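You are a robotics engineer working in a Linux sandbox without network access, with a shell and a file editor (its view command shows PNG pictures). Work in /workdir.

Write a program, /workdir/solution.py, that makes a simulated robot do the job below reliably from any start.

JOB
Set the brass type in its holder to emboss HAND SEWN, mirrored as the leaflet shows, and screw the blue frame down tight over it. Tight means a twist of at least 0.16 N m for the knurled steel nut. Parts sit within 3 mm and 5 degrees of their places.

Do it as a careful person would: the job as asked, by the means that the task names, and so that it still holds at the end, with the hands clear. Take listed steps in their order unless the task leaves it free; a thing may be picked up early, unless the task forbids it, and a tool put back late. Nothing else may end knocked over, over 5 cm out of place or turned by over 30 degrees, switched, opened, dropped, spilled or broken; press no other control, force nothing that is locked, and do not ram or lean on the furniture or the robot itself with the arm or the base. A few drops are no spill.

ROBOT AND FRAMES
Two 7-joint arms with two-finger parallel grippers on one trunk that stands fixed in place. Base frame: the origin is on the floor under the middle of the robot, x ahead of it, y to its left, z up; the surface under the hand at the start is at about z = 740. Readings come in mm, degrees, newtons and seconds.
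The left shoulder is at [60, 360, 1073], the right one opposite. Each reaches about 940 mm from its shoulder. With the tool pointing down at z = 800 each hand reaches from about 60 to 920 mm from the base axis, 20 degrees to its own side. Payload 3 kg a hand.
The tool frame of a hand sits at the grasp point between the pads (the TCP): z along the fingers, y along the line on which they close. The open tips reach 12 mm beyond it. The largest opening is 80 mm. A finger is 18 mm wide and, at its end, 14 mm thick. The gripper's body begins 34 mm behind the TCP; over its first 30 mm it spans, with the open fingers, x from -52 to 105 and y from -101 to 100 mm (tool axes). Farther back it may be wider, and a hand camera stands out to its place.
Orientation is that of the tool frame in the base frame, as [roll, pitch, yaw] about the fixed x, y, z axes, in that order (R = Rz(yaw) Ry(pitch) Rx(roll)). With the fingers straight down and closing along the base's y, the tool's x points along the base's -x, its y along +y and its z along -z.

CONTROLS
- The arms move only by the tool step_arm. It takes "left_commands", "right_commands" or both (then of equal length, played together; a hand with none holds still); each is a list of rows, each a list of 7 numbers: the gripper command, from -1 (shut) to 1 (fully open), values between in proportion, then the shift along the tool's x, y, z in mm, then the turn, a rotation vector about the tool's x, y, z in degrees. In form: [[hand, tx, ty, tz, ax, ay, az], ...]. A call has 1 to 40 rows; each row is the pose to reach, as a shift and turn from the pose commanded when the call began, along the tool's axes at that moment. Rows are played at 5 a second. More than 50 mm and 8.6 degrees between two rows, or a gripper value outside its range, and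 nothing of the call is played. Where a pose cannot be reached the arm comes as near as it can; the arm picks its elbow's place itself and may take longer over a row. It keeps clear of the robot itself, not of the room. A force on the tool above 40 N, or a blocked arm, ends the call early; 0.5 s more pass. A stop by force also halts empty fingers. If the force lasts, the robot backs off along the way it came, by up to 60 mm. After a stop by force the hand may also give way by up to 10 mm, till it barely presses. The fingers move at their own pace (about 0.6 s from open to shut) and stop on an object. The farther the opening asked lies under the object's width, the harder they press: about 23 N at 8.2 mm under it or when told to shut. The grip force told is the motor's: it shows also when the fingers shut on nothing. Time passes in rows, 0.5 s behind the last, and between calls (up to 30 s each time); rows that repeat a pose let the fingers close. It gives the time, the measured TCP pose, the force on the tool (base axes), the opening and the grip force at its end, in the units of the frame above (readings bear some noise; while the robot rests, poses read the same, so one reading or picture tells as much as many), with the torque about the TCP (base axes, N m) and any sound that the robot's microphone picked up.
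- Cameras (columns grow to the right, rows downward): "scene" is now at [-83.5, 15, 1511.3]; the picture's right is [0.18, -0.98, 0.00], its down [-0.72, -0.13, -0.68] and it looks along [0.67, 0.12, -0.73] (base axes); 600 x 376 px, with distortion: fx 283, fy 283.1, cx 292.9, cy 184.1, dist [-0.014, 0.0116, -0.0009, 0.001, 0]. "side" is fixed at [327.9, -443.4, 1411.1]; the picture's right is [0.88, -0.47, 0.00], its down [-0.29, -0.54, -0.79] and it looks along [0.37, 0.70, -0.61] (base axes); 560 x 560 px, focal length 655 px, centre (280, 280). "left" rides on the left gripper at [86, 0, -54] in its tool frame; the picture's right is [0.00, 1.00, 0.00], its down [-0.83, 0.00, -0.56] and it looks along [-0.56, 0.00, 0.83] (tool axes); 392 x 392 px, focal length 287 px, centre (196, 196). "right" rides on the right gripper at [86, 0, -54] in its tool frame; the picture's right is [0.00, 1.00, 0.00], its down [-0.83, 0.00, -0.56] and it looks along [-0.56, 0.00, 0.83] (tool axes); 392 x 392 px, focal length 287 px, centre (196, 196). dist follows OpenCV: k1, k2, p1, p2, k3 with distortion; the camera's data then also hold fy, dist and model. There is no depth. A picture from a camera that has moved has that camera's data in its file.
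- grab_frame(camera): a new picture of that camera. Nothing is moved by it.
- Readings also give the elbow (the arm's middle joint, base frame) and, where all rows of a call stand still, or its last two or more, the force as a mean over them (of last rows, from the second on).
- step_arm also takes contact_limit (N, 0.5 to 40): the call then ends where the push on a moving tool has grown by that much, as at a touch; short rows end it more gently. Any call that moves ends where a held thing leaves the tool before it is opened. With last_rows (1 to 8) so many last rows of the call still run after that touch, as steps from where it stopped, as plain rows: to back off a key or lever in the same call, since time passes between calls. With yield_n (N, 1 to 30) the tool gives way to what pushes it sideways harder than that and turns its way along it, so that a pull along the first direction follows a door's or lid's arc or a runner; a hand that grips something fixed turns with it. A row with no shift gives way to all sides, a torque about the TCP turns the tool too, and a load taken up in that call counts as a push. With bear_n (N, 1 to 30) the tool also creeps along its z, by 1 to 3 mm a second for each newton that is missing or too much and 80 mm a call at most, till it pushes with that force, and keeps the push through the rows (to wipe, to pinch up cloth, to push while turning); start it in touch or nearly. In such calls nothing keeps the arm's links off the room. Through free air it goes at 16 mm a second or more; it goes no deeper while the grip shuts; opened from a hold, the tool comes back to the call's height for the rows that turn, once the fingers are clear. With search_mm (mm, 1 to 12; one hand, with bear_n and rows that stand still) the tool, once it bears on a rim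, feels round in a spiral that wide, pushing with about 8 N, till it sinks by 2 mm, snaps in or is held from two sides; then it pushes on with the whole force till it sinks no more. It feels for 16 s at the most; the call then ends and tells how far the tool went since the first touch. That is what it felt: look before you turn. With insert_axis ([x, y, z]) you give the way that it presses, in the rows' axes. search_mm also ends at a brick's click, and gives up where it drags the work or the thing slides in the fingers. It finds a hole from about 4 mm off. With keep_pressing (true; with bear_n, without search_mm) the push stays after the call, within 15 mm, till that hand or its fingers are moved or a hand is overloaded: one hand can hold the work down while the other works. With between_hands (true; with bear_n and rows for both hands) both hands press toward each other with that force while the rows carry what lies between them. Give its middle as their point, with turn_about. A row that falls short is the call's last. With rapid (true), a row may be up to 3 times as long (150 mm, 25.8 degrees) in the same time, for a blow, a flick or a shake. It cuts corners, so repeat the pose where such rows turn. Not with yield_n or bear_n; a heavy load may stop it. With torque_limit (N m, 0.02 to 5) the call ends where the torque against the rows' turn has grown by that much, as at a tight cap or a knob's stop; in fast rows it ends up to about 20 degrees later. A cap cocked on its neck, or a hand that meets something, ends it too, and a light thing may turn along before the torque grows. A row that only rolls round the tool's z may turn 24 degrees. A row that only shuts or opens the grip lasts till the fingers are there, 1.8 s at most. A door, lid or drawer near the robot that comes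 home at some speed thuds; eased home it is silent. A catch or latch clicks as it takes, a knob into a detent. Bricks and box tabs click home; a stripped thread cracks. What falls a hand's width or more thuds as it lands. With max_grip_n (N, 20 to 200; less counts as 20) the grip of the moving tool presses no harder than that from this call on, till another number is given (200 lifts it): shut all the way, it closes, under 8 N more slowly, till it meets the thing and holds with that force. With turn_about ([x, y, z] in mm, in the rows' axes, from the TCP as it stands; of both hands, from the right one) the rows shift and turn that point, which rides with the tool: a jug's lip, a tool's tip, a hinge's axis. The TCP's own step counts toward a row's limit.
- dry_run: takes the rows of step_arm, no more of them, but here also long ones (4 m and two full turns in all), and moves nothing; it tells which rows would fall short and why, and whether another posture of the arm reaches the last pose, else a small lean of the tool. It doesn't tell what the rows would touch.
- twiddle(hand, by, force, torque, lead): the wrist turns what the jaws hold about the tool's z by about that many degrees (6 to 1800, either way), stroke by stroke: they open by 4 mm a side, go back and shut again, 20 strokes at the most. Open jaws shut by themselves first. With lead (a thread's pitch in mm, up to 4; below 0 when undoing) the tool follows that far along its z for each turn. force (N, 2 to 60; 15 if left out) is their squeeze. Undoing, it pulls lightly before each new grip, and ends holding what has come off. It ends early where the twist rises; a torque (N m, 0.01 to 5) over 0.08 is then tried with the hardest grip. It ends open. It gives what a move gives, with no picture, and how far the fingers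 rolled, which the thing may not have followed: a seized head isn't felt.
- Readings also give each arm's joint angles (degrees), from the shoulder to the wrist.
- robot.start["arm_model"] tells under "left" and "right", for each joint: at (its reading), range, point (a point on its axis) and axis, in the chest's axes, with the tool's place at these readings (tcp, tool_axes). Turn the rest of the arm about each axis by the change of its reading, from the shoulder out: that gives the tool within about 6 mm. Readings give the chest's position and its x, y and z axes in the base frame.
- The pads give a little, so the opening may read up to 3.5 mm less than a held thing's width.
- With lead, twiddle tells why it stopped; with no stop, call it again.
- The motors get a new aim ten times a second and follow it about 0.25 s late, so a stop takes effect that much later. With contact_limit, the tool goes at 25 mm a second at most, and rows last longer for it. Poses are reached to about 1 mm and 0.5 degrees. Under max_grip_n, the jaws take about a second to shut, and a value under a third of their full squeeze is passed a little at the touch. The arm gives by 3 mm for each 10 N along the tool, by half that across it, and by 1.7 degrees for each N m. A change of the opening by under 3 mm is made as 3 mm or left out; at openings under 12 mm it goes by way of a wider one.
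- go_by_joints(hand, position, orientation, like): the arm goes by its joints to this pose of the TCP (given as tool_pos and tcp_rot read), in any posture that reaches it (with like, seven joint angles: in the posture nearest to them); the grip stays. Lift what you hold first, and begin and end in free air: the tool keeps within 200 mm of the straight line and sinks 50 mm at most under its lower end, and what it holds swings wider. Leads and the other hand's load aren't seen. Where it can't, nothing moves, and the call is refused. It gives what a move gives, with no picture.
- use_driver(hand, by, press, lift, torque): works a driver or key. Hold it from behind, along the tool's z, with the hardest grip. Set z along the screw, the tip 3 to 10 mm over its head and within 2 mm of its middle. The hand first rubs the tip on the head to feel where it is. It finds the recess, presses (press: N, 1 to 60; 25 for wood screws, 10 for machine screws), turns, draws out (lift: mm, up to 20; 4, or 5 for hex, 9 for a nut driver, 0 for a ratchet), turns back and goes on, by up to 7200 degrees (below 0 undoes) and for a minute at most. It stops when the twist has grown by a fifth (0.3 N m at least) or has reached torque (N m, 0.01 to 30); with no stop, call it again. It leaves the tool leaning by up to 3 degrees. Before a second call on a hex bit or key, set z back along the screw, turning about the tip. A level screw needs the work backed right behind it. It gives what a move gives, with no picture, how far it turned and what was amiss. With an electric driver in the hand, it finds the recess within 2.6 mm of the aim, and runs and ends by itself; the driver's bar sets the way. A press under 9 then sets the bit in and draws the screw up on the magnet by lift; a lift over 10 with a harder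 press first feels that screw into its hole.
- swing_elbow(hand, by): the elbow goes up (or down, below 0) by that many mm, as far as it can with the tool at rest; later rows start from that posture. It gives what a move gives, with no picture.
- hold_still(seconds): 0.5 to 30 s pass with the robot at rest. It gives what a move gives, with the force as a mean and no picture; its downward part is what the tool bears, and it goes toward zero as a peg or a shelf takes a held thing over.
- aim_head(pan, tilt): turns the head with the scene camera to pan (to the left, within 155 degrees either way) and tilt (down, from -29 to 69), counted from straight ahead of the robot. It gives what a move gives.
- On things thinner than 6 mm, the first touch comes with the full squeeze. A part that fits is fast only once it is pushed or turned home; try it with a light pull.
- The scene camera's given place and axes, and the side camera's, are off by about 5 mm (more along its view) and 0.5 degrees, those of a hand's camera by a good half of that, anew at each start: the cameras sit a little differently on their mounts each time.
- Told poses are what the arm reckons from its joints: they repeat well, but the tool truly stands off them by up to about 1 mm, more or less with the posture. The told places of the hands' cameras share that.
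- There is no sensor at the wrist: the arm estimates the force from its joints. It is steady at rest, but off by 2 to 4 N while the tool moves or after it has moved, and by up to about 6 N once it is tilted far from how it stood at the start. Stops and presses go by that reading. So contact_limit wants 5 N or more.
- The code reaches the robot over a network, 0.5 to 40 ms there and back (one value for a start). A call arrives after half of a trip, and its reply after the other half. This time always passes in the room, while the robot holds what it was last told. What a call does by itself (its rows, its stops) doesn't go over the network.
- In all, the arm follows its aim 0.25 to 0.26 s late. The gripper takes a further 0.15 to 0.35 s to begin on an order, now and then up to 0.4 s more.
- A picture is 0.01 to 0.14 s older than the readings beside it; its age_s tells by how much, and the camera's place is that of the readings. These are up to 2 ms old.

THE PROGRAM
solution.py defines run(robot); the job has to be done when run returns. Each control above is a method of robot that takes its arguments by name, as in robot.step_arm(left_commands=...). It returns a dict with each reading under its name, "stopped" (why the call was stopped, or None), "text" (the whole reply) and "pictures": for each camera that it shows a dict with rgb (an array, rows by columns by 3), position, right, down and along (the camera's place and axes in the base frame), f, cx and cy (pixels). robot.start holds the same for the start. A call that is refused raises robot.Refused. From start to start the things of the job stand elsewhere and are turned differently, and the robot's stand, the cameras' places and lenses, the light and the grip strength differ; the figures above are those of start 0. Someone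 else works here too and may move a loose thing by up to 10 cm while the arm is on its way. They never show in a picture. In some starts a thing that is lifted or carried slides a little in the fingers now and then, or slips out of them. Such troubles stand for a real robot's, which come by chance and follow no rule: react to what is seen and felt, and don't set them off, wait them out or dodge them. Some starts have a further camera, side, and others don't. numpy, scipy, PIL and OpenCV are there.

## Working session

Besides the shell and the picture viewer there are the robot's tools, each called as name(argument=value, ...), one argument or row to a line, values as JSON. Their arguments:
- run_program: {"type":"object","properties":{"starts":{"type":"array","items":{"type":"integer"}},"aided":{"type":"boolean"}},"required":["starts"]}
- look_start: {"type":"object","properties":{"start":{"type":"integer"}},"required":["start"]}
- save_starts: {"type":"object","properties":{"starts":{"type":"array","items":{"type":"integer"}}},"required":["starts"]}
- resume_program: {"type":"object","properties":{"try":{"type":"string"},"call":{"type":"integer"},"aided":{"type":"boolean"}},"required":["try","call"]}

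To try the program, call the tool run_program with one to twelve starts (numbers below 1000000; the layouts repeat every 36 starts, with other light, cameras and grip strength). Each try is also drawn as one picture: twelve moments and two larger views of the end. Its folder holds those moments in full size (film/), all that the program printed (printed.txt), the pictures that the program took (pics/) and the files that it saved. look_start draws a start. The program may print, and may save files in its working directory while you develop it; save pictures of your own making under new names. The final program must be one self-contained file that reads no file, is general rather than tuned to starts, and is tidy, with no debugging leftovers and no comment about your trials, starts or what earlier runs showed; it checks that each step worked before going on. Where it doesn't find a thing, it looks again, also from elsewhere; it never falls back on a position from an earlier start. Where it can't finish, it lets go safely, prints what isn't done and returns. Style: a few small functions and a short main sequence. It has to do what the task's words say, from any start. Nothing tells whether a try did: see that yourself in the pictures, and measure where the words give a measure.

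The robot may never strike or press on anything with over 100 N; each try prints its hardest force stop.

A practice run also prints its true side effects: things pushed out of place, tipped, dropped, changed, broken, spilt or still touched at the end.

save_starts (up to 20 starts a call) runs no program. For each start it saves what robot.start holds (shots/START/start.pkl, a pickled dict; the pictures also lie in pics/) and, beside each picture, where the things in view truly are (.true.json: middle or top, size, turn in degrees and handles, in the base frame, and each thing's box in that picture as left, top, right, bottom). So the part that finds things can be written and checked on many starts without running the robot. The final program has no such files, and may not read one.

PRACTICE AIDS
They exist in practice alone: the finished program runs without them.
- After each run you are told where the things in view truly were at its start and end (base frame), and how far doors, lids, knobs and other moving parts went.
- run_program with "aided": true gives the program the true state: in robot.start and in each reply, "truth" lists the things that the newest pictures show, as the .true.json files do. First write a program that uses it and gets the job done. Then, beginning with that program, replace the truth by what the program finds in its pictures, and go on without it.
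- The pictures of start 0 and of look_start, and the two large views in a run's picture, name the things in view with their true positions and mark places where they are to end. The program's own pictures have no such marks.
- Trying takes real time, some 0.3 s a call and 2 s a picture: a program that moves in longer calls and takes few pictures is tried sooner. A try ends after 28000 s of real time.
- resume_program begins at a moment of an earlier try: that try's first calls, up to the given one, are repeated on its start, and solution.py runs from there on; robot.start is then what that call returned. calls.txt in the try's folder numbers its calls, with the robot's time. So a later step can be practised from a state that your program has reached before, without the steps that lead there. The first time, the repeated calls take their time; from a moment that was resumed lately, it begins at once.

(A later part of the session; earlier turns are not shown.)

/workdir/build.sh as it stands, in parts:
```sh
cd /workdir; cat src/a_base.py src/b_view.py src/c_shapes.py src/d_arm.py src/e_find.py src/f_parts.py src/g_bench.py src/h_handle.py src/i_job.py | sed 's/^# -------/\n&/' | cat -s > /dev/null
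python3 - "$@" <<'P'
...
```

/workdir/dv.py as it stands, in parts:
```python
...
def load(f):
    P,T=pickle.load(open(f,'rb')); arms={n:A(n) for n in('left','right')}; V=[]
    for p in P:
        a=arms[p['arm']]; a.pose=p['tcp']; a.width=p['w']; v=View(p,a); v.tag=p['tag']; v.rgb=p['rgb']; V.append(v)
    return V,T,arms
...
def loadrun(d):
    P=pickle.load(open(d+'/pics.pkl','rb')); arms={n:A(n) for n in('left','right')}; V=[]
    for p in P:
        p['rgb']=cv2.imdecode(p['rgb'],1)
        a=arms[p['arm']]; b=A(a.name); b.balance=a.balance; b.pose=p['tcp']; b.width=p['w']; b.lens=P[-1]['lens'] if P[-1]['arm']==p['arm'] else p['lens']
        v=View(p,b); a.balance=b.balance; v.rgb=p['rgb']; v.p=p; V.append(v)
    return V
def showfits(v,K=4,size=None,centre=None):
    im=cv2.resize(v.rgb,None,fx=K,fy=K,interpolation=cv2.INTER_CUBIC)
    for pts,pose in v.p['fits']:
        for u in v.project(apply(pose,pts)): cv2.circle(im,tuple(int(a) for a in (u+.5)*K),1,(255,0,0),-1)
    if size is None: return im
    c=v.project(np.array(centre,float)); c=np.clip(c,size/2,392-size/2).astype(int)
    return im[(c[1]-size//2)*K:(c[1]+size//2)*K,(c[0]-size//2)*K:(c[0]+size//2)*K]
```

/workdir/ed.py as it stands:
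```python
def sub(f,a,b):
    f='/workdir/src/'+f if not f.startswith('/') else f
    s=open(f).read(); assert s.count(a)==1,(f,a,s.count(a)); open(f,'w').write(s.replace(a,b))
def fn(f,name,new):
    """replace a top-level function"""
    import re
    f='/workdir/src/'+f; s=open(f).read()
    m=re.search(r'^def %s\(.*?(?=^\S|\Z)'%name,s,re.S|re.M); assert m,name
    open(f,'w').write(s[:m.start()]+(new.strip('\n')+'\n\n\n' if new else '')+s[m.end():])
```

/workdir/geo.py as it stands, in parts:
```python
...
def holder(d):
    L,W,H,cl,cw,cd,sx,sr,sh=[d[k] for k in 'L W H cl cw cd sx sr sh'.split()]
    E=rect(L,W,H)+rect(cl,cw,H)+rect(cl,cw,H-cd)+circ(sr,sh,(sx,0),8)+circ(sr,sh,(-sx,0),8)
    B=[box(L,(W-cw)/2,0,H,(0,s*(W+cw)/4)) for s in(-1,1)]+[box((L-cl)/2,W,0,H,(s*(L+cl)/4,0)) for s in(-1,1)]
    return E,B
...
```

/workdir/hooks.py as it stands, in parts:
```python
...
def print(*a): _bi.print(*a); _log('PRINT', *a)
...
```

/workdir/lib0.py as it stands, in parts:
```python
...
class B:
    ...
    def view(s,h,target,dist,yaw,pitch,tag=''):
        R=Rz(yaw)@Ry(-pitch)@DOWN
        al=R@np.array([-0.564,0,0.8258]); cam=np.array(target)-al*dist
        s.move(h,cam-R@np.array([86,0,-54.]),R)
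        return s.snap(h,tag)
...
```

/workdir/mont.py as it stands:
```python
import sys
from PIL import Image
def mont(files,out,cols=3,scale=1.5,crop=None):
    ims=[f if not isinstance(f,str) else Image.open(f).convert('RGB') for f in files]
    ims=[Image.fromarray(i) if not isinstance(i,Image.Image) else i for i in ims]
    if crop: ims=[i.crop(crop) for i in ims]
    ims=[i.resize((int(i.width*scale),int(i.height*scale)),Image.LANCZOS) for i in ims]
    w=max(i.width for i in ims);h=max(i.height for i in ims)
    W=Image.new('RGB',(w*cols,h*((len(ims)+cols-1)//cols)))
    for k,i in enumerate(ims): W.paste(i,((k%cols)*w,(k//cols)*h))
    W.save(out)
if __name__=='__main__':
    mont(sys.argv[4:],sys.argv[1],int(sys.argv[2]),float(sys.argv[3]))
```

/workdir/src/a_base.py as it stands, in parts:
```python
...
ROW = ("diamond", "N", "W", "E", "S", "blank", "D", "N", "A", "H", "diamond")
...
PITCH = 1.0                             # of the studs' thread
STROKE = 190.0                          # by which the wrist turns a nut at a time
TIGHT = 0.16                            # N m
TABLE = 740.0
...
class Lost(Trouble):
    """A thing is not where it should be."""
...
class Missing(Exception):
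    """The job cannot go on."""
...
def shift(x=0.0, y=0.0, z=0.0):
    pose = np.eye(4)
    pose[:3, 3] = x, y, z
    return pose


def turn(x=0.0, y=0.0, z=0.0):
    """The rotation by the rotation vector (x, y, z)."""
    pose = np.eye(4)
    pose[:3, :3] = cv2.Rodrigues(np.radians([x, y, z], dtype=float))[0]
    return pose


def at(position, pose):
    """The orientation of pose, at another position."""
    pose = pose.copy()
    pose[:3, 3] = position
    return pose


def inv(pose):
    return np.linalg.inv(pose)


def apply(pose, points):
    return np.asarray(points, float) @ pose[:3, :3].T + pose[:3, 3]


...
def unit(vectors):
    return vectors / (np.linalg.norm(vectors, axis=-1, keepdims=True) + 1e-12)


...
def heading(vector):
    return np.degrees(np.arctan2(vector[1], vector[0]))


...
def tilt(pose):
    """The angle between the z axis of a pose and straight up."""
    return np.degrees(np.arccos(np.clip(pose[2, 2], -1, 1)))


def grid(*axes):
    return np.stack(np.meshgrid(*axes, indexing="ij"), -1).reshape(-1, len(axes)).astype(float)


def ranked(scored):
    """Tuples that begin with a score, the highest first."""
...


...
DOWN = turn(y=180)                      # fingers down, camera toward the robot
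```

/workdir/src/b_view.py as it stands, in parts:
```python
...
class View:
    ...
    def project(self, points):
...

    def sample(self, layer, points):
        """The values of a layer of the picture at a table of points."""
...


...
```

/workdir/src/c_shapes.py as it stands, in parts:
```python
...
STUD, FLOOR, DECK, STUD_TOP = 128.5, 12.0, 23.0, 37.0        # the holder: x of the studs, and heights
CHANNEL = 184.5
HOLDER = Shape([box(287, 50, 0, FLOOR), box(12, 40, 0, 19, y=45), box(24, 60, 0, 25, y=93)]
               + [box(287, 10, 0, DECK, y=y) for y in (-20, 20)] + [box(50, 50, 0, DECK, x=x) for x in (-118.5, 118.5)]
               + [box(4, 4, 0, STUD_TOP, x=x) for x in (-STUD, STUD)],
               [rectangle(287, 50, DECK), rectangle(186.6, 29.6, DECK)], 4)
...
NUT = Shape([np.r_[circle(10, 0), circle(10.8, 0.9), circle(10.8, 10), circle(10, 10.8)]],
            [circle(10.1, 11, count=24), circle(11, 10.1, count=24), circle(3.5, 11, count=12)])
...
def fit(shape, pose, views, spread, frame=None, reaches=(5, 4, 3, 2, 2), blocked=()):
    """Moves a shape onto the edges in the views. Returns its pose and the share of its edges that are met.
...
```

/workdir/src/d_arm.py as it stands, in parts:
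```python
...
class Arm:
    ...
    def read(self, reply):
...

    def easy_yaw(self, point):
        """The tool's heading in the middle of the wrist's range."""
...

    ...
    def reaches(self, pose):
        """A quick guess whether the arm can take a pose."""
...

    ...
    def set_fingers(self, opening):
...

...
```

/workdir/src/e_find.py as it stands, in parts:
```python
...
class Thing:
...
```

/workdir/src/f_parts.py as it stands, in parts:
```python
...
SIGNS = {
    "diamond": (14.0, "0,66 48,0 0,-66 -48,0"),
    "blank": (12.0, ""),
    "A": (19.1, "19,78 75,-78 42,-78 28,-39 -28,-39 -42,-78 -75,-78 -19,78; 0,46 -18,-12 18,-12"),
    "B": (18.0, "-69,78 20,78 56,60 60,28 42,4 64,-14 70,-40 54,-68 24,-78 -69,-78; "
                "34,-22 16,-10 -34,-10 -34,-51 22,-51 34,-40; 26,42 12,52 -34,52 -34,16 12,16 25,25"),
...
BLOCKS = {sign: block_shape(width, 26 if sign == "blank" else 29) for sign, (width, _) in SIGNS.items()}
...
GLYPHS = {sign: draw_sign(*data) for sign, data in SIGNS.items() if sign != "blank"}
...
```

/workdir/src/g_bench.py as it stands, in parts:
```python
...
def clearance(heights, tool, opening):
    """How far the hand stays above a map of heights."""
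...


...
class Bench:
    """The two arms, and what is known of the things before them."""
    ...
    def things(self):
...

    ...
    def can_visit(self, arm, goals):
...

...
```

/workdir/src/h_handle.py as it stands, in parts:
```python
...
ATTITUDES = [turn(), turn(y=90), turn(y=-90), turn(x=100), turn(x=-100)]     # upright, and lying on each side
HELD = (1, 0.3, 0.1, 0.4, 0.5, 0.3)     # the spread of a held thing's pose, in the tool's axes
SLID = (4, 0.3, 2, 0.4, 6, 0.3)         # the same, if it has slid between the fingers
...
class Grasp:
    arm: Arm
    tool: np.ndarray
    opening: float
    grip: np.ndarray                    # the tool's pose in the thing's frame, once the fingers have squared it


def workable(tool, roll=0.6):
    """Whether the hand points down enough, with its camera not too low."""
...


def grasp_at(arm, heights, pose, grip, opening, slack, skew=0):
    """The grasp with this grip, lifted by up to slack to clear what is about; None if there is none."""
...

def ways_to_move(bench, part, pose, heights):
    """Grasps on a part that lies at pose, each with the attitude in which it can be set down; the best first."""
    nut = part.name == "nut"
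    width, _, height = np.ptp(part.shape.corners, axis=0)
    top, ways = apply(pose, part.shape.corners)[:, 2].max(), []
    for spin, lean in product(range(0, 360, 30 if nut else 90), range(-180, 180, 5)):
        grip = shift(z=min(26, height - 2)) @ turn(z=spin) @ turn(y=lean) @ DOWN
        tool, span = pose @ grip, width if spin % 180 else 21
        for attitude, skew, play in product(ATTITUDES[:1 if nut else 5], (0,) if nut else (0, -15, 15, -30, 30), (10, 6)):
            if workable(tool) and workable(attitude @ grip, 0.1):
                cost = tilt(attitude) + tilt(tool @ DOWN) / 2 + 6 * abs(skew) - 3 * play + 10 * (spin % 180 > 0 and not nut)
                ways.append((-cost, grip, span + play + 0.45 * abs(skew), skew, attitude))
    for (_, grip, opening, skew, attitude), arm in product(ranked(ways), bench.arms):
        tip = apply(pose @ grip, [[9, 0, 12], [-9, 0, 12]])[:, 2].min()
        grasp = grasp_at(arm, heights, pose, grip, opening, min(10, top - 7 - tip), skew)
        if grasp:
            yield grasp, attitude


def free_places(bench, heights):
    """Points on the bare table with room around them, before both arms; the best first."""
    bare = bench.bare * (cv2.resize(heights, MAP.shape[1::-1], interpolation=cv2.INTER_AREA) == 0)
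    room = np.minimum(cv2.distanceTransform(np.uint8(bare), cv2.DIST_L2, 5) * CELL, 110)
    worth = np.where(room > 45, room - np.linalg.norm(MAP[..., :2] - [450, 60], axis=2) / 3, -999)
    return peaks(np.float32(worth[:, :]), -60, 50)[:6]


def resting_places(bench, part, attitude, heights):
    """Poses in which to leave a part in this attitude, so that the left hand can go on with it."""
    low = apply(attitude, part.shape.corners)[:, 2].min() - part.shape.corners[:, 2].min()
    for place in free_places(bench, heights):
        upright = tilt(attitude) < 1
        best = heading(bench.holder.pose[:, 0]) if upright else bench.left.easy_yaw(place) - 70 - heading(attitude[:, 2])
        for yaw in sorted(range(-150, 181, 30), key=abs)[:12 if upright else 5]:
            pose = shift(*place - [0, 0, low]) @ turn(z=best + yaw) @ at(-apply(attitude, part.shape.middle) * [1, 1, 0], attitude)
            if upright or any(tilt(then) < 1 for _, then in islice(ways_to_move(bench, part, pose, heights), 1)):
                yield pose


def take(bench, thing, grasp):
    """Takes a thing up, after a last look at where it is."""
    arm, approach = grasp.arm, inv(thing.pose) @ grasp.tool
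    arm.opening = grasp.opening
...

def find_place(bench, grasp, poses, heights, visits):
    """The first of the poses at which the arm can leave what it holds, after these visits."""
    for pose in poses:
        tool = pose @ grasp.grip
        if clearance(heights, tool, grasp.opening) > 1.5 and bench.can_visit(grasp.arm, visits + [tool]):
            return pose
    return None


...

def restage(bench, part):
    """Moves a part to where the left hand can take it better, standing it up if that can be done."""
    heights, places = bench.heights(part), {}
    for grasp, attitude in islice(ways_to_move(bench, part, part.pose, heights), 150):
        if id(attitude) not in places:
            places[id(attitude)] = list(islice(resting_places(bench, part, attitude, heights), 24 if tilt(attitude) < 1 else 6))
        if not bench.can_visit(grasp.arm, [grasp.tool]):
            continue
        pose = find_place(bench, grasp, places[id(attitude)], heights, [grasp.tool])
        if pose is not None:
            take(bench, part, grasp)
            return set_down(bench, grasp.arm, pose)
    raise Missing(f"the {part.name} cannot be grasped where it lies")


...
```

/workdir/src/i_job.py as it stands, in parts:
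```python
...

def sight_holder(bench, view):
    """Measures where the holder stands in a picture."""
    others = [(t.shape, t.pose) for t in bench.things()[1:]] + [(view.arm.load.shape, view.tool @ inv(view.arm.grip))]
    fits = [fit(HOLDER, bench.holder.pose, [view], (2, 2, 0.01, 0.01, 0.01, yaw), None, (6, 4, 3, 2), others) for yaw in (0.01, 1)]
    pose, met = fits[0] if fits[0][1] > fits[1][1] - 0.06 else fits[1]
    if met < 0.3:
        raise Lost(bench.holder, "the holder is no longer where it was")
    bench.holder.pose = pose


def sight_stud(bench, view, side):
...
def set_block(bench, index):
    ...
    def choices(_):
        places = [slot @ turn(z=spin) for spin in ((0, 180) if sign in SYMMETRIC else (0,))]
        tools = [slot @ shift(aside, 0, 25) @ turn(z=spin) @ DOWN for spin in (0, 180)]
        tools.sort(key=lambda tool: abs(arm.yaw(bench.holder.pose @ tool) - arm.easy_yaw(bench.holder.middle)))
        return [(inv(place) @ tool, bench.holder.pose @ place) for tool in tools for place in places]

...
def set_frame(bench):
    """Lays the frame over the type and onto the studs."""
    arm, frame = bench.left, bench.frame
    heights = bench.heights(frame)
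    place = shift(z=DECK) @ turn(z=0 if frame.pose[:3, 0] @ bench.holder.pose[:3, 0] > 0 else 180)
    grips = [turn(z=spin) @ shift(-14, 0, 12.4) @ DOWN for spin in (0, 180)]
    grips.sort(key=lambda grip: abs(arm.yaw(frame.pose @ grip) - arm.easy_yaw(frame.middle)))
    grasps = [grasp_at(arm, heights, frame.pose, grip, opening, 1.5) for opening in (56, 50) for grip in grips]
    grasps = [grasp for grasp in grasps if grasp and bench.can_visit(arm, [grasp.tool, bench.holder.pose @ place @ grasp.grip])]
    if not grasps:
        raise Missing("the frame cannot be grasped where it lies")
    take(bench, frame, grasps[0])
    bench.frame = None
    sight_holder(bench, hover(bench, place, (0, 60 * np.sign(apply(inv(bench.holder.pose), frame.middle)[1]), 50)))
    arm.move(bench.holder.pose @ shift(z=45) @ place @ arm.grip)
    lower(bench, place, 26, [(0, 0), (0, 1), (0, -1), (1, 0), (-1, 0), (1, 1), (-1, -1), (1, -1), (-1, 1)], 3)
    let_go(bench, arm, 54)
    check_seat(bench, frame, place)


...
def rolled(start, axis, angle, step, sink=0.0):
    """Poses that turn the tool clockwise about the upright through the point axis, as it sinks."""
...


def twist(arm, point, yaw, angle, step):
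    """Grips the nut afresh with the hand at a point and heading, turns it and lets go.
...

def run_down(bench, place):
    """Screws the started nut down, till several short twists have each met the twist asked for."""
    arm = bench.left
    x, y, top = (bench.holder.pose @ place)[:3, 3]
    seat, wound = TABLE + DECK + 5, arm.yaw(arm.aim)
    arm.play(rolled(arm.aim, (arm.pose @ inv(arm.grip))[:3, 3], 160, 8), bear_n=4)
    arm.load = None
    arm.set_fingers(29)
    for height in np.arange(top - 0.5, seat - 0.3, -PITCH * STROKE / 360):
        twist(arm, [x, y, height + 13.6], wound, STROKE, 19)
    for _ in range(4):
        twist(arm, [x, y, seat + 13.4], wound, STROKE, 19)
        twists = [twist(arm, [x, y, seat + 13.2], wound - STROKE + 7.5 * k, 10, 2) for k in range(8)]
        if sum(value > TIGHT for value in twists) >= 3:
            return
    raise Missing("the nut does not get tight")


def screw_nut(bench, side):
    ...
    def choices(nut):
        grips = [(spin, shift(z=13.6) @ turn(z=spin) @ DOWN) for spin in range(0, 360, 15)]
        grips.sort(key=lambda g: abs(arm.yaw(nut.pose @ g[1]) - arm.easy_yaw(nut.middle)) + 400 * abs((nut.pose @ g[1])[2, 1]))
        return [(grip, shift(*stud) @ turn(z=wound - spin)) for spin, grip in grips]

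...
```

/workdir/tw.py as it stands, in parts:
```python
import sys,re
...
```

```bash
cd /workdir && for s in 77 72 84 101; do echo == $s; grep -A3 "hover -> " runs/019_start$s/log.txt | grep "fit <" | grep "type hol" | awk 'NR%2==1' | sed 's/^ *[0-9.]* #\([0-9]*\) *fit/\1/; s/t0.0> //; s/\[[-0-9. ]*\] \[(.type hol., / /' | cut -c1-120; done
```

```text
== 77
120 <[605.6 102.3   0. ] y-89.9 met 0.82 moved [-1.2 -0.  -0. ]  [652.0, 100.0, 758.0], -90.0, 0)]
151 <[605.6 102.    0. ] y-89.9 met 0.77 moved [ 0.3 -0.1 -0. ]  [652.0, 100.0, 758.0], -90.0, 0)]
165 <[605.4 101.2  -0. ] y-89.9 met 0.81 moved [ 0.8 -0.2 -0. ]  [652.0, 100.0, 758.0], -90.0, 0)]
179 <[605.6 100.5  -0. ] y-89.9 met 0.78 moved [ 0.7  0.3 -0. ]  [652.0, 100.0, 758.0], -90.0, 0)]
193 <[605.8 100.2  -0. ] y-89.9 met 0.79 moved [ 0.3  0.1 -0. ]  [652.0, 100.0, 758.0], -90.0, 0)]
209 <[605.7 101.   -0. ] y-89.9 met 0.82 moved [-0.8 -0.1 -0. ]  [652.0, 100.0, 758.0], -90.0, 0)]
257 <[605.3 102.6  -0. ] y-89.9 met 0.82 moved [-1.6 -0.4 -0. ]  [652.0, 100.0, 758.0], -90.0, 0)]
289 <[605.7 102.6  -0. ] y-89.9 met 0.83 moved [-0.   0.4 -0. ]  [652.0, 100.0, 758.0], -90.0, 0)]
320 <[605.4 102.6  -0. ] y-89.9 met 0.82 moved [-0.  -0.3 -0. ]  [652.0, 100.0, 758.0], -90.0, 0)]
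334 <[605.3 102.6  -0. ] y-89.9 met 0.82 moved [-0.  -0.1 -0. ]  [652.0, 100.0, 758.0], -90.0, 0)]
366 <[605.5 104.6  -0. ] y-89.9 met 0.86 moved [-2.   0.2 -0. ]  [652.0, 100.0, 758.0], -90.0, 0)]
400 <[605.5 104.6  -0. ] y-89.9 met 0.86 moved [-0.  -0.1 -0. ]  [652.0, 100.0, 758.0], -90.0, 0)]
434 <[605.6 103.8  -0. ] y-89.9 met 0.86 moved [ 0.7  0.2 -0. ]  [652.0, 100.0, 758.0], -90.0, 0)]
447 <[606.5 101.7  -0. ] y-89.9 met 0.47 moved [2.1 0.8 0. ]  [652.0, 100.0, 758.0], -90.0, 0)]
== 72
114 <[718.3 248.5  -0. ] y-92.0 met 0.59 moved [-0.1 -0.2 -0. ]  [766.0, 247.0, 758.0], -92.0, 0)]
130 <[718.2 248.6  -0. ] y-92.3 met 0.61 moved [-0.1  0.2  0. ]  [766.0, 247.0, 758.0], -92.0, 0)]
144 <[718.7 248.7  -0. ] y-92.0 met 0.81 moved [-0.1  0.1  0. ]  [766.0, 247.0, 758.0], -92.0, 0)]
158 <[718.8 248.7   0. ] y-92.0 met 0.76 moved [0.  0.1 0. ]  [766.0, 247.0, 758.0], -92.0, 0)]
174 <[718.8 248.1   0. ] y-92.0 met 0.90 moved [ 0.6 -0.   0. ]  [766.0, 247.0, 758.0], -92.0, 0)]
188 <[718.8 246.9   0. ] y-92.0 met 0.91 moved [1.2 0.1 0. ]  [766.0, 247.0, 758.0], -92.0, 0)]
220 <[718.7 245.    0. ] y-92.0 met 0.92 moved [ 1.9 -0.   0. ]  [766.0, 247.0, 758.0], -92.0, 0)]
236 <[718.5 245.    0. ] y-92.0 met 0.93 moved [-0.  -0.3  0. ]  [766.0, 247.0, 758.0], -92.0, 0)]
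252 <[718.7 245.    0. ] y-92.0 met 0.92 moved [-0.   0.2  0. ]  [766.0, 247.0, 758.0], -92.0, 0)]
303 <[718.7 245.4   0. ] y-92.0 met 0.93 moved [-0.4 -0.  -0. ]  [766.0, 247.0, 758.0], -92.0, 0)]
319 <[718.6 247.5   0. ] y-92.0 met 0.92 moved [-2.1 -0.2 -0. ]  [766.0, 247.0, 758.0], -92.0, 0)]
353 <[718.6 248.5   0. ] y-92.0 met 0.94 moved [-1. -0. -0.]  [766.0, 247.0, 758.0], -92.0, 0)]
368 <[718.8 248.9   0. ] y-92.0 met 0.80 moved [-0.4  0.2  0. ]  [766.0, 247.0, 758.0], -92.0, 0)]
== 84
119 <[583.8 131.5   0. ] y-89.6 met 0.87 moved [ 0.5  0.  -0. ]  [631.0, 133.0, 758.0], -90.0, 0)]
135 <[583.8 131.3   0. ] y-89.6 met 0.86 moved [ 0.2 -0.  -0. ]  [631.0, 133.0, 758.0], -90.0, 0)]
164 <[583.8 132.    0. ] y-89.6 met 0.84 moved [-0.8  0.1 -0. ]  [631.0, 133.0, 758.0], -90.0, 0)]
178 <[583.9 131.5   0. ] y-89.6 met 0.63 moved [ 0.5  0.  -0. ]  [631.0, 133.0, 758.0], -90.0, 0)]
192 <[583.2 131.8   0. ] y-90.1 met 0.65 moved [-0.3 -0.2  0. ]  [631.0, 133.0, 758.0], -90.0, 0)]
206 <[583.7 131.9   0. ] y-89.6 met 0.89 moved [-0.1  0.2 -0. ]  [631.0, 133.0, 758.0], -90.0, 0)]
220 <[583.8 131.9   0. ] y-89.6 met 0.90 moved [ 0.   0.1 -0. ]  [631.0, 133.0, 758.0], -90.0, 0)]
251 <[583.8 131.9   0. ] y-89.6 met 0.90 moved [ 0. -0. -0.]  [631.0, 133.0, 758.0], -90.0, 0)]
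284 <[583.6 131.9   0. ] y-89.6 met 0.91 moved [ 0.  -0.1 -0. ]  [631.0, 133.0, 758.0], -90.0, 0)]
298 <[583.7 132.4  -0. ] y-89.6 met 0.90 moved [-0.4  0.1 -0. ]  [631.0, 133.0, 758.0], -90.0, 0)]
329 <[583.7 131.6  -0. ] y-89.6 met 0.90 moved [ 0.8 -0.1 -0. ]  [631.0, 133.0, 758.0], -90.0, 0)]
341 <[584.7 131.7  -0. ] y-89.6 met 0.54 moved [-0.1  1.  -0. ]  [631.0, 133.0, 758.0], -90.0, 0)]
== 101
104 <[758.6 139.8   0. ] y91.8 met 0.69 moved [-0.3 -1.1  0. ]  [711.0, 139.0, 758.0], 92.0, 0)]
124 <[758.7 140.    0. ] y91.8 met 0.65 moved [ 0.2 -0.1  0. ]  [711.0, 139.0, 758.0], 92.0, 0)]
143 <[758.3 140.    0. ] y91.8 met 0.69 moved [0.  0.4 0. ]  [711.0, 139.0, 758.0], 92.0, 0)]
160 <[758.8 140.    0. ] y91.8 met 0.65 moved [ 0.  -0.5  0. ]  [711.0, 139.0, 758.0], 92.0, 0)]
190 <[759. 140.   0.] y91.8 met 0.69 moved [ 0.  -0.1  0. ]  [711.0, 139.0, 758.0], 92.0, 0)]
210 <[759.  138.1   0. ] y91.8 met 0.67 moved [-2.  0.  0.]  [711.0, 139.0, 758.0], 92.0, 0)]
224 <[758.9 137.9   0. ] y91.8 met 0.64 moved [-0.2  0.1  0. ]  [711.0, 139.0, 758.0], 92.0, 0)]
238 <[759.  140.1   0. ] y91.8 met 0.66 moved [ 2.2 -0.1  0. ]  [711.0, 139.0, 758.0], 92.0, 0)]
256 <[758.8 140.    0. ] y91.8 met 0.68 moved [-0.1  0.2  0. ]  [711.0, 139.0, 758.0], 92.0, 0)]
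270 <[759.  139.7   0. ] y91.8 met 0.68 moved [-0.3 -0.2  0. ]  [711.0, 139.0, 758.0], 92.0, 0)]
284 <[759.1 139.6   0. ] y91.8 met 0.69 moved [-0.1 -0.2  0. ]  [711.0, 139.0, 758.0], 92.0, 0)]
297 <[759.4 140.4   0. ] y91.8 met 0.60 moved [ 0.8 -0.3  0. ]  [711.0, 139.0, 758.0], 92.0, 0)]
```

```bash
cd /workdir && export OMP_NUM_THREADS=1 && python3 - <<'P'
from dv import *
ims=[]
for s,ns in ((77,(120,257,366)),(72,(174,220,303))):
    V=loadrun(f'runs/019_start{s}')
    for v in V:
        if v.p['n'] in ns: ims.append(showfits(v,K=2))
mont(ims,'m.png',3,0.8)
P
```

```text
(no output)
```

View /workdir/m.png

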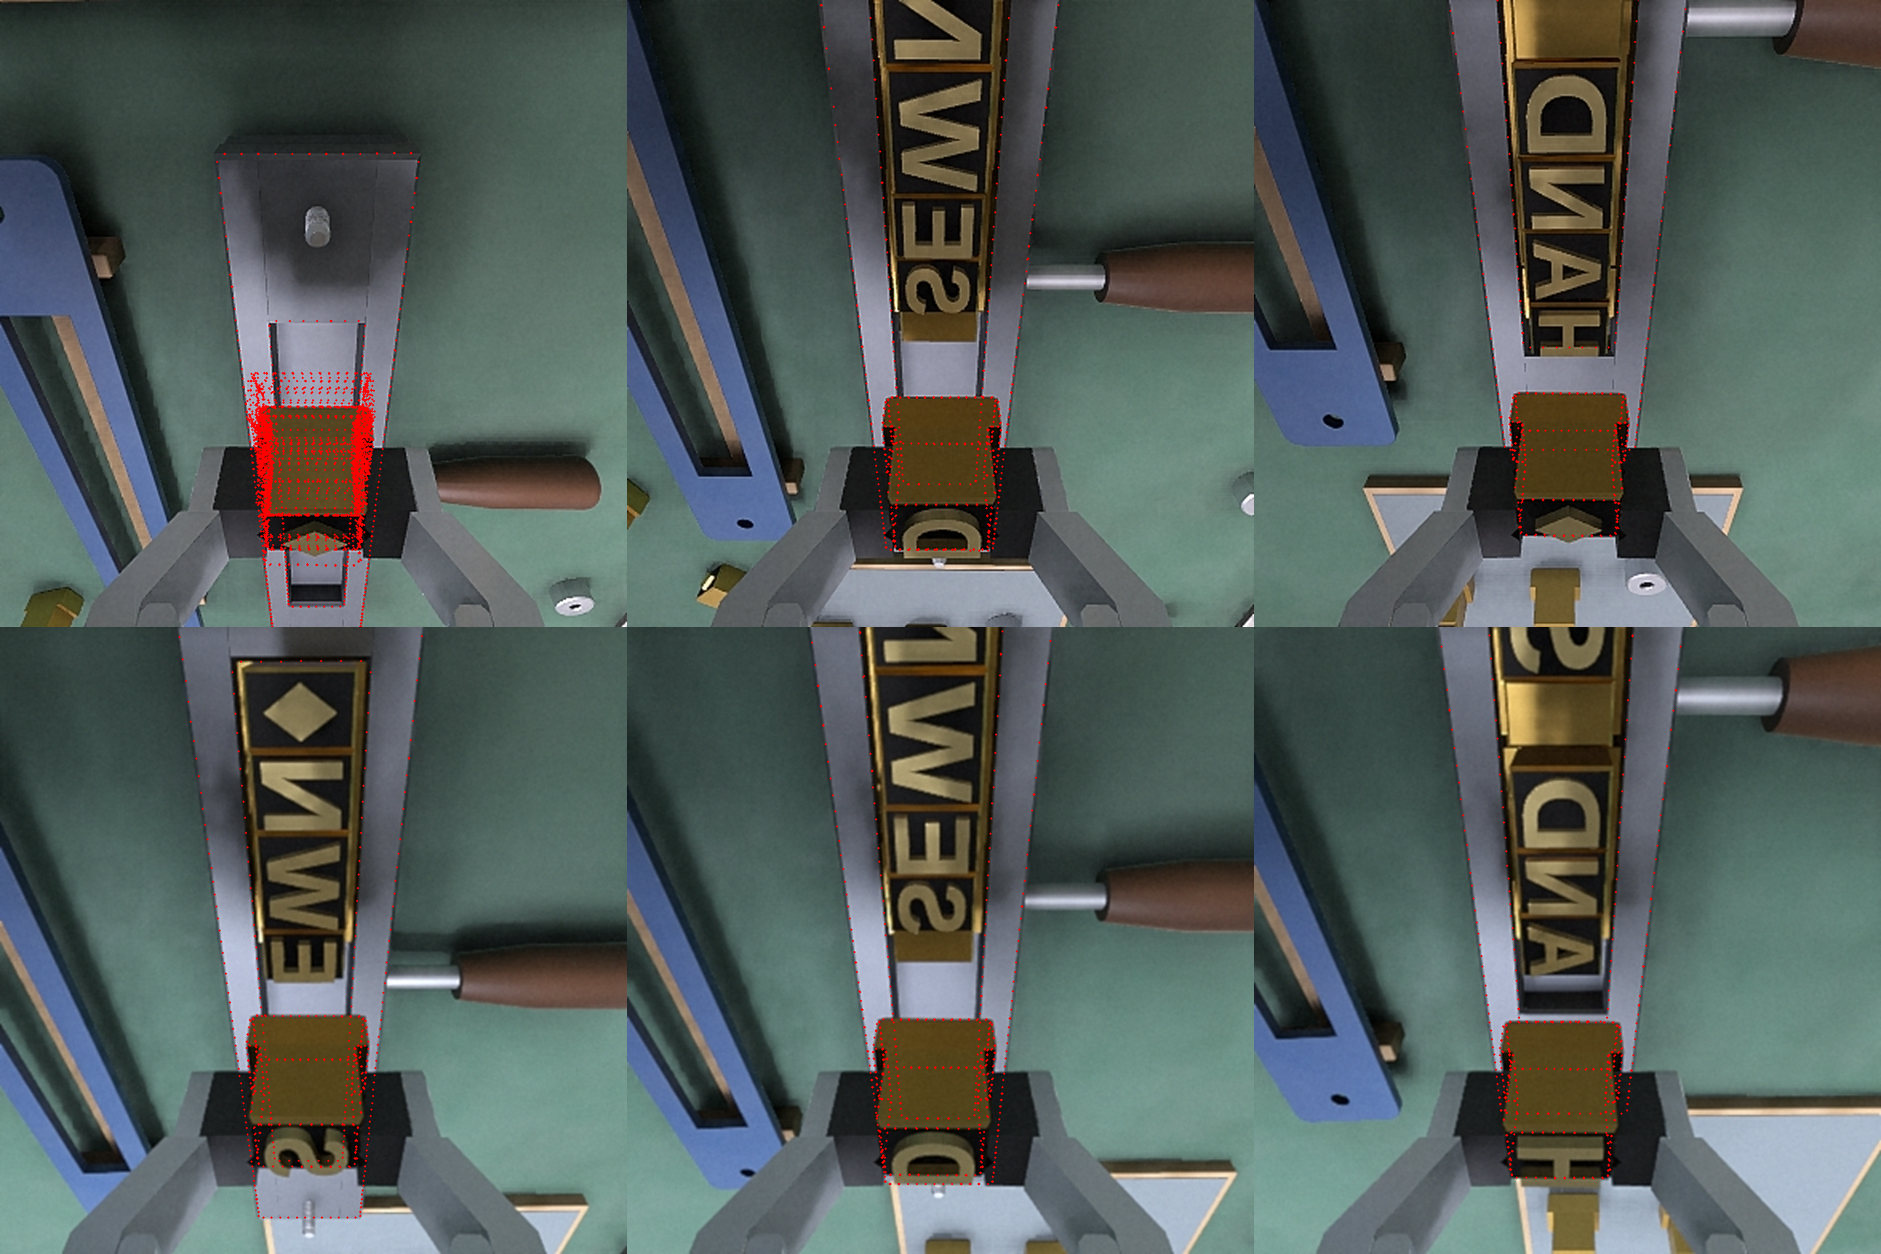

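```bash
cd /workdir && export OMP_NUM_THREADS=1 && cat > t7.py <<'P'
from dv import *
import re,zlib
def sign_offset(sign,pose,v):
    face=v.sample(v.tone[...,0],apply(pose,grid(np.arange(-18,18.1,.25),np.arange(-11,11.1,.25),[32]).reshape(145,89,3)))
    g=GLYPHS[sign]; edge=(len(face)-len(g))//2-20
    m=cv2.matchTemplate(face[edge:len(face)-edge],g,cv2.TM_CCOEFF_NORMED)
    _,best,_,(c,r)=cv2.minMaxLoc(m)
    return (r-20)/4,(c-7)/4,best
for s in sys.argv[1:]:
    d=f'runs/019_start{s}'
    V=loadrun(d); L=open(d+'/log.txt').read()
    hov=[int(x) for x in re.findall(r'#(\d+) +hover -> ',L)]
    st=pickle.loads(zlib.decompress(open(d+'/state1.z','rb').read())); H=st['bench']['holder']['_thing'][2]
    t=[t for v in V for t in v.p['truth'] if 'holder' in t['name']][0]
    print('==',s,H[:3,3],t['centre'],t['yaw'])
    for v in V:
        if v.p['n'] in hov:
            out=[]
            for k,sign in enumerate(ROW):
                w=SIGNS[sign][0]; slot=shift(sum(SIGNS[a][0] for a in ROW[:k])+(w-CHANNEL)/2,0,FLOOR) ; p=H@slot
                u=v.project(apply(p,[0,0,32]))
                if sign=='blank' or not 25<u[1]<235: out.append(' '*9); continue
                x,y,m=sign_offset(sign,p,v)
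                out.append('%5.2f/%3d'%(x,m*100) if m>.5 else ' '*9)
            print(v.p['n'],*out)
P
python3 t7.py 77 72 84 101
```

```text
== 77 [605.68 101.09 740.  ] [652.0, 100.0, 758.0] -90.0
120                                                                                                              
151 -1.50/ 66                                                                                                    
165  0.00/ 92  0.00/ 80                                                                                          
179 -0.25/ 97  0.00/ 94 -0.25/ 71                                                                                
193  0.00/ 94  0.00/ 94  0.00/ 94  0.00/ 82                                                                      
209            0.00/ 94  0.00/ 93  0.00/ 92 -0.25/ 71                                                            
257                      0.25/ 96  0.25/ 93 -0.25/ 87                                                            
289                      0.00/ 70  0.00/ 95 -0.50/ 89           -1.00/ 76                                        
320                                0.00/ 94 -0.50/ 92           -0.50/ 92 -0.50/ 81                              
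334                                         -0.25/ 93           -0.50/ 92 -0.50/ 94 -0.75/ 72                    
366                                                             -0.25/ 93 -0.25/ 93 -0.25/ 95  0.50/ 76          
400                                                             -0.25/ 92 -0.25/ 93 -0.50/ 94  0.75/ 76          
434                                                             -0.50/ 92 -0.25/ 94 -0.50/ 94  0.75/ 74          
447  0.00/ 76  0.00/ 91  0.25/ 94  0.25/ 94                                                                      
461  0.50/ 98  0.50/ 96                                                                                          
== 72 [718.51 248.37 740.  ] [766.0, 247.0, 758.0] -92.0
114                                                                                                              
130 -1.50/ 62                                                                                                    
144 -0.25/ 87 -0.25/ 76                                                                                          
158 -0.50/ 94 -0.25/ 91 -0.25/ 67                                                                                
174 -0.75/ 94 -0.50/ 92 -0.25/ 91 -1.25/ 81                                                                      
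188           -0.50/ 93 -0.25/ 94  0.00/ 91 -1.25/ 69                                                            
220                     -0.50/ 92 -0.25/ 90 -0.75/ 87                                                            
236                               -0.50/ 90 -0.75/ 92            2.25/ 74                                        
252                                         -0.75/ 92            2.75/ 90  2.75/ 78                              
303                                                              2.00/ 91  2.00/ 90  2.00/ 73                    
319                                                              1.00/ 87  1.00/ 93  1.25/ 94  1.75/ 73          
353                                                              0.25/ 90  0.25/ 92  0.50/ 91  0.25/ 86          
368 -0.50/ 65 -0.50/ 78 -0.25/ 92 -0.25/ 92                                                                      
382 -0.50/ 98 -0.25/ 96 -0.25/ 65                                                                                
== 84 [583.76 131.96 740.  ] [631.0, 133.0, 758.0] -90.0
119                                                                                                              
135 -0.25/ 63                                                                                                    
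164  0.00/ 89  0.00/ 78                                                                                          
178  0.25/ 91  0.50/ 90  0.25/ 70                                                                                
192  0.00/ 93  0.00/ 92  0.25/ 90 -0.75/ 80                                                                      
206            0.00/ 94  0.00/ 92  0.00/ 90 -1.25/ 68                                                            
220                      0.25/ 92  0.25/ 91 -0.25/ 85                                                            
251                                0.25/ 91 -0.25/ 89           -0.75/ 74                                        
284                                0.50/ 91  0.25/ 90            0.25/ 90  0.00/ 78                              
298                                                             -0.25/ 92 -0.25/ 90 -0.50/ 70                    
329                                                             -0.25/ 93 -0.25/ 90 -0.25/ 89 -0.50/ 82          
341            0.00/ 65  0.50/ 92  0.50/ 91                                                                      
390 -0.25/ 97 -0.25/ 95                                                                                          
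585                                                                                                              
== 101 [757.5  140.15 740.  ] [711.0, 139.0, 758.0] 92.0
104                                                                                                              
124                                                                                                              
143                                                                                                              
160                                                                                                              
190                                                                                                              
210                                                                                                              
224                                                                                                      4.25/ 55
238                                                                                                              
256                                                                                                              
270                                                                                                              
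284                                                                                                              
297                                                             -1.00/ 72 -0.75/ 87 -0.50/ 89  0.25/ 66          
311                                                                                                              
```

```bash
cd /workdir
python3 - <<'P'
from ed import *
fn('h_handle.py','grasp_at','''def grasp_at(arm, heights, pose, grip, opening, slack):
    """The grasp with this grip, lifted by up to slack to clear what is about; None if there is none."""
    tool = pose @ grip
    if not arm.reaches(tool):
        return None
    lift = max(0, 1.2 - min(clearance(heights, tool @ shift(z=back), opening) for back in (0, -16)))
    tool = shift(z=lift) @ tool
    return Grasp(arm, tool, opening, inv(pose) @ tool) if lift <= slack else None


def square_grips(part, pose):
    """Grips on two opposite sides of a part, each with a cost and an attitude in which it can set the part down."""
    nut = part.name == "nut"
    for spin, lean in product(range(0, 360, 30 if nut else 90), range(-180, 180, 5)):
        grip = shift(z=NUT_GRIP if nut else BLOCK_GRIP) @ turn(z=spin) @ turn(y=lean) @ DOWN
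        if workable(pose @ grip):
            for attitude in ATTITUDES[:1 if nut else 5]:
                if workable(attitude @ grip, 0.1):
                    yield tilt(attitude) + 10 * (spin % 180 > 0 and not nut), grip, attitude


def loose_grips(part, pose):
    """Grips from any side, which do for carrying a part as it lies; each with a cost and that attitude."""
    x, y, _ = apply(pose, part.shape.middle)
    top, attitude = apply(pose, part.shape.corners)[:, 2].max(), at([0, 0, 0], pose)
    for yaw, lean in product(range(0, 360, 10), range(-40, 61, 10)):
        grip = inv(pose) @ shift(x, y, top - 5) @ turn(z=yaw) @ turn(y=lean) @ DOWN
        yield 150 + 3 * np.degrees(np.arccos(abs(grip[:3, 1]).max() - 1e-9)), grip, attitude
''')
fn('h_handle.py','ways_to_move','''def ways_to_move(bench, part, pose, heights):
    """Grasps on a part that lies at pose, each with the attitude in which it can be set down; the best first."""
    top = apply(pose, part.shape.corners)[:, 2].max()
    ways = [(4 * play - cost - tilt(pose @ grip @ DOWN) / 2, play, grip, attitude)
            for cost, grip, attitude in [*square_grips(part, pose), *loose_grips(part, pose)] for play in (9, 4)]
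    for (_, play, grip, attitude), arm in product(ranked(ways), bench.arms):
        span = 2 * abs(apply(inv(grip), part.shape.corners)[:, 1]).max()
        tip = apply(pose @ grip, [[9, 0, 12], [-9, 0, 12]])[:, 2].min()
        grasp = grasp_at(arm, heights, pose, grip, span + play, min(10, top - 7 - tip))
        if grasp:
            yield grasp, attitude
''')
fn('h_handle.py','resting_places','''def resting_places(bench, part, attitude, heights):
    """Poses in which to leave a part in this attitude, so that the left hand can go on with it."""
    low = apply(attitude, part.shape.corners)[:, 2].min() - part.shape.corners[:, 2].min()
    centred = at(-apply(attitude, part.shape.middle) * [1, 1, 0] - [0, 0, low], attitude)
    upright = tilt(attitude) < 50
    for place in free_places(bench, heights):
        if upright:
            best = heading(bench.holder.pose[:, 0]) - heading(attitude[:, 0])
        else:
            best = bench.left.easy_yaw(place) - 70 - heading(attitude[:, 2])
        for yaw in sorted(range(-150, 181, 30), key=abs)[:12 if upright else 5]:
            pose = shift(*place) @ turn(z=best + yaw) @ centred
            if upright or any(tilt(then) < tilt(attitude) - 45 for _, then in islice(ways_to_move(bench, part, pose, heights), 1)):
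                yield pose
''')
fn('h_handle.py','find_place','''def find_place(bench, grasp, poses, heights, visits):
    """The first of the poses at which the arm can let go of what it holds, after these visits."""
    for pose in poses:
        there = grasp_at(grasp.arm, heights, pose, grasp.grip, grasp.opening, 3 if tilt(pose) < 1 else 10)
        if there and bench.can_visit(grasp.arm, visits + [there.tool]):
            return there.tool @ inv(grasp.grip)
    return None
''')
fn('h_handle.py','restage','''def restage(bench, part):
    """Moves a part to where the left hand can take it better, standing it up if that can be done."""
    heights, places = bench.heights(part), {}
    for grasp, attitude in ways_to_move(bench, part, part.pose, heights):
        if not bench.can_visit(grasp.arm, [grasp.tool]):
            continue
        if id(attitude) not in places:
            places[id(attitude)] = list(islice(resting_places(bench, part, attitude, heights), 24 if tilt(attitude) < 50 else 8))
        pose = find_place(bench, grasp, places[id(attitude)], heights, [grasp.tool])
        if pose is not None:
            take(bench, part, grasp)
            return set_down(bench, grasp.arm, pose)
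    raise Missing(f"the {part.name} cannot be grasped where it lies")
''')
sub('h_handle.py','''HELD = (''','''BLOCK_GRIP, NUT_GRIP = 25.0, 13.6       # height of the TCP over a part's sole
HELD = (''')
sub('h_handle.py',"np.float32(worth[:, :])","np.float32(worth)")
sub('h_handle.py',"# the tool's pose in the thing's frame, once the fingers have squared it","# the tool's pose in the thing's frame")
sub('i_job.py',"shift(aside, 0, 25)","shift(aside, 0, BLOCK_GRIP)")
sub('i_job.py',"(spin, shift(z=13.6)","(spin, shift(z=NUT_GRIP)")
fn('i_job.py','sight_holder','''def sight_holder(bench, view):
    """Measures where the holder's long edges run in a picture. Its ends show too little to go by."""
    pose = bench.holder.pose
    others = [(t.shape, t.pose) for t in bench.things()[1:]] + [(view.arm.load.shape, view.tool @ inv(view.arm.grip))]
    fits = [fit(HOLDER, pose, [view], (0.01, 2, 0.01, 0.01, 0.01, yaw), pose, (6, 4, 3, 2), others) for yaw in (0.01, 1)]
    pose, met = fits[0] if fits[0][1] > fits[1][1] - 0.06 else fits[1]
    if met < 0.3:
        raise Lost(bench.holder, "the holder is no longer where it was")
    bench.holder.pose = pose
''')
fn('i_job.py','run_down','''def run_down(bench, place):
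    """Screws the started nut down, till several short twists have each met the twist asked for."""
    arm = bench.left
    x, y, top = (bench.holder.pose @ place)[:3, 3]
    seat, wound = TABLE + DECK + 5, arm.yaw(arm.aim)
    arm.play(rolled(arm.aim, (arm.pose @ inv(arm.grip))[:3, 3], 160, 8), bear_n=4)
    arm.load = None
    arm.set_fingers(29)
    for height in np.arange(top - 0.5, seat - 0.3, -PITCH * STROKE / 360):
        twist(arm, [x, y, height + NUT_GRIP], wound, STROKE, 19)
    point, twists = [x, y, seat + NUT_GRIP - 0.3], []
    for _ in range(6):
        twist(arm, point, wound, STROKE, 19)
        twists += [twist(arm, point, wound - STROKE + 7.5 * k, 10, 2) for k in range(8)]
        if sum(value > TIGHT for value in twists) >= 3:
            return
    raise Missing("the nut does not get tight")
''')
P
cat > t8.py <<'P'
"""offline planner test: parts at hard places"""
import pickle,glob,zlib,sys,time
from types import SimpleNamespace as NS
for f in sorted(glob.glob('src/*.py')): exec(compile(open(f).read(),f,'exec'))
np.set_printoptions(precision=1,suppress=True,linewidth=170)
def unpack(x):
    if isinstance(x, dict): n, s, p = x['_thing']; return Thing(n, BLOCKS.get(s) or globals()[s], p)
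    if isinstance(x, (list, tuple)): return type(x)(unpack(y) for y in x)
    return x
def bench_of(run,step):
    st=pickle.loads(zlib.decompress(open(f'{run}/state{step}.z','rb').read()))
    b=Bench(NS(start=pickle.load(open('shots/1/start.pkl','rb'))))
    vars(b).update({a:unpack(v) for a,v in st['bench'].items()})
    for arm,d in zip(b.arms,st['arms']): vars(arm).update(d)
    def ok(arm,pose):
        flange = apply(pose, [0, 0, -207]) - arm.shoulder
        wrist = flange - 88 * unit(flange - pose[:3, 2] * (flange @ pose[:3, 2]))
        return np.linalg.norm(wrist)<675 and arm.reaches(pose)
    def cv(arm,goals): b.n+=1; return all(ok(arm,g) for g in goals)
    b.can_visit=cv; b.n=0
    return b
LOG=[]
def take(b,part,g): LOG.append(g)
def set_down(b,arm,pose): LOG.append(pose)
def trial(b,part):
    LOG.clear(); b.n=0; t=time.time()
    try: restage(b,part)
    except Missing: return 'FAIL n%d'%b.n
    g,p=LOG
    return '%s tilt %.0f skew %.0f open %.0f z%.0f -> %s t%.0f  n%d %.1fs'%(g.arm.name,tilt(g.tool@DOWN),np.degrees(np.arccos(abs(g.grip[:3,1]).max()-1e-9)),g.opening,g.tool[2,3]-740,p[:3,3],tilt(p),b.n,time.time()-t)
if __name__=='__main__':
  for s,k,nm in ((92,5,'unread'),(72,14,'nut'),(77,14,'nut')):
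    b=bench_of(f'runs/019_start{s}',k)
    for p in b.loose:
        if p.name==nm: print(s,p.name,p.middle,round(tilt(p.pose)),trial(b,p))
  rng=np.random.default_rng(0)
  for s in (76,92,77):
    b=bench_of(f'runs/019_start{s}',5)
    for i in range(16):
        nm=rng.choice(['nut','D','blank','W']); sh=NUT if nm=='nut' else BLOCKS[nm]
        att=turn() if nm=='nut' else (ATTITUDES+[turn(x=180)])[rng.integers(6)]
        pos=apply(b.leaflet.pose,[rng.uniform(-220,220),-rng.uniform(20,45),0])
        if min(np.linalg.norm((t.middle-pos)[:2]) for t in b.loose)<45 or b.heights(None)[int(pos[0]-150)-18:int(pos[0]-150)+5,int(pos[1]+600)-18:int(pos[1]+600)+18].max()>0: continue
        pose=turn(z=rng.uniform(0,360))@att; pose=shift(*pos-apply(pose,sh.middle)*[1,1,0]-[0,0,apply(pose,sh.corners)[:,2].min()-.3])@pose
        p=Thing(nm,sh,pose); b.loose.append(p); print(s,nm,p.middle,round(tilt(pose)),trial(b,p)); b.loose.pop()
P
export OMP_NUM_THREADS=1 OPENBLAS_NUM_THREADS=1; python3 t8.py
```

```text
92 unread [824.2 431.  753.1] 101 FAIL n82
77 nut [759.4 -20.8 745.7] 0 right tilt 10 skew 30 open 31 z15 -> [402.5  67.5 740.3] t0  n6 0.1s
76 W [877.1 202.9 752.9] 100 FAIL n42
76 nut [845.5 -78.6 745.7] 0 right tilt 35 skew 30 open 31 z17 -> [425.   40.  740.3] t0  n11 0.1s
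76 W [839.7 -88.1 752.9] 100 FAIL n96
76 blank [866.3 307.7 746.1] 90 FAIL n58
76 W [863.3  84.  754.4] 0 FAIL n80
76 W [865.3 267.8 752.6] 90 left tilt 30 skew 3 open 39 z21 -> [433.6  51.8 752.8] t90  n3 0.2s
76 nut [859.2  51.7 745.7] 0 FAIL n4
76 W [850.6  21.3 754.4] 180 FAIL n50
76 blank [863.8 263.1 746.1] 90 FAIL n53
76 D [850.1 109.3 749. ] 90 left tilt 30 skew 4 open 37 z17 -> [438.4  45.9 749.1] t90  n11 0.2s
76 blank [861.9  70.8 746.1] 90 FAIL n6
76 D [866.4  47.8 749. ] 90 FAIL n2
76 D [857.1 217.6 752.9] 100 FAIL n92
76 blank [870.1 256.  746.1] 90 FAIL n20
76 blank [873.9 299.1 746.1] 90 FAIL n27
92 W [850.6 198.1 754.4] 0 left tilt 50 skew 0 open 34 z31 -> [427.5 -37.5 740. ] t0  n2 0.0s
92 W [868.2  39.9 752.6] 90 FAIL n0
92 blank [865.5  46.2 752.9] 100 FAIL n38
92 nut [834.4 264.9 745.7] 0 left tilt 10 skew 0 open 31 z15 -> [427.5 -37.5 740.3] t0  n3 0.1s
92 D [832.8 249.3 752.9] 100 FAIL n98
92 W [858.6 108.  752.6] 90 left tilt 40 skew 4 open 39 z25 -> [441.4 -33.  752.8] t90  n8 0.2s
92 blank [873.8  45.  752.9] 100 FAIL n20
92 nut [858.9  91.8 745.7] 0 left tilt 50 skew 0 open 31 z18 -> [427.5 -37.5 740. ] t0  n12 0.1s
92 W [869.6  48.3 752.9] 100 FAIL n26
92 blank [875.6  45.7 746.1] 90 FAIL n0
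92 blank [854.7 119.9 746.1] 90 FAIL n20
77 blank [783.2  99.9 752.9] 0 left tilt 5 skew 0 open 36 z25 -> [402.5  67.5 740. ] t0  n2 0.0s
77 nut [787.9 137.5 745.7] 0 left tilt 20 skew 30 open 31 z17 -> [402.5  67.5 740. ] t0  n2 0.1s
77 blank [786.9 196.6 746.1] 90 FAIL n26
77 nut [783.7 124.5 745.7] 0 left tilt 10 skew 30 open 31 z15 -> [402.5  67.5 740.3] t0  n2 0.1s
77 blank [771.2  72.5 752.9] 180 FAIL n172
77 nut [ 783.3 -110.6  745.7] 0 right tilt 10 skew 30 open 31 z15 -> [402.5  67.5 740.3] t0  n2 0.1s
77 nut [792.   90.7 745.7] 0 left tilt 20 skew 30 open 31 z18 -> [402.5  67.5 740. ] t0  n2 0.1s
77 nut [776.4 130.9 745.7] 0 left tilt 5 skew 30 open 31 z14 -> [402.5  67.5 740.3] t0  n2 0.1s
77 W [ 792.2 -129.1  754.4] 0 right tilt 40 skew 23 open 43 z31 -> [402.5  67.5 740. ] t0  n2 0.1s
77 D [769.5  36.3 749. ] 90 left tilt 20 skew 1 open 38 z16 -> [411.   79.4 749.1] t90  n5 0.2s
77 nut [772.4 132.7 745.7] 0 left tilt 0 skew 30 open 31 z15 -> [402.5  67.5 740. ] t0  n2 0.0s
77 D [769.1  99.9 754.4] 0 left tilt 0 skew 0 open 26 z33 -> [402.5  67.5 740. ] t0  n2 0.0s
```

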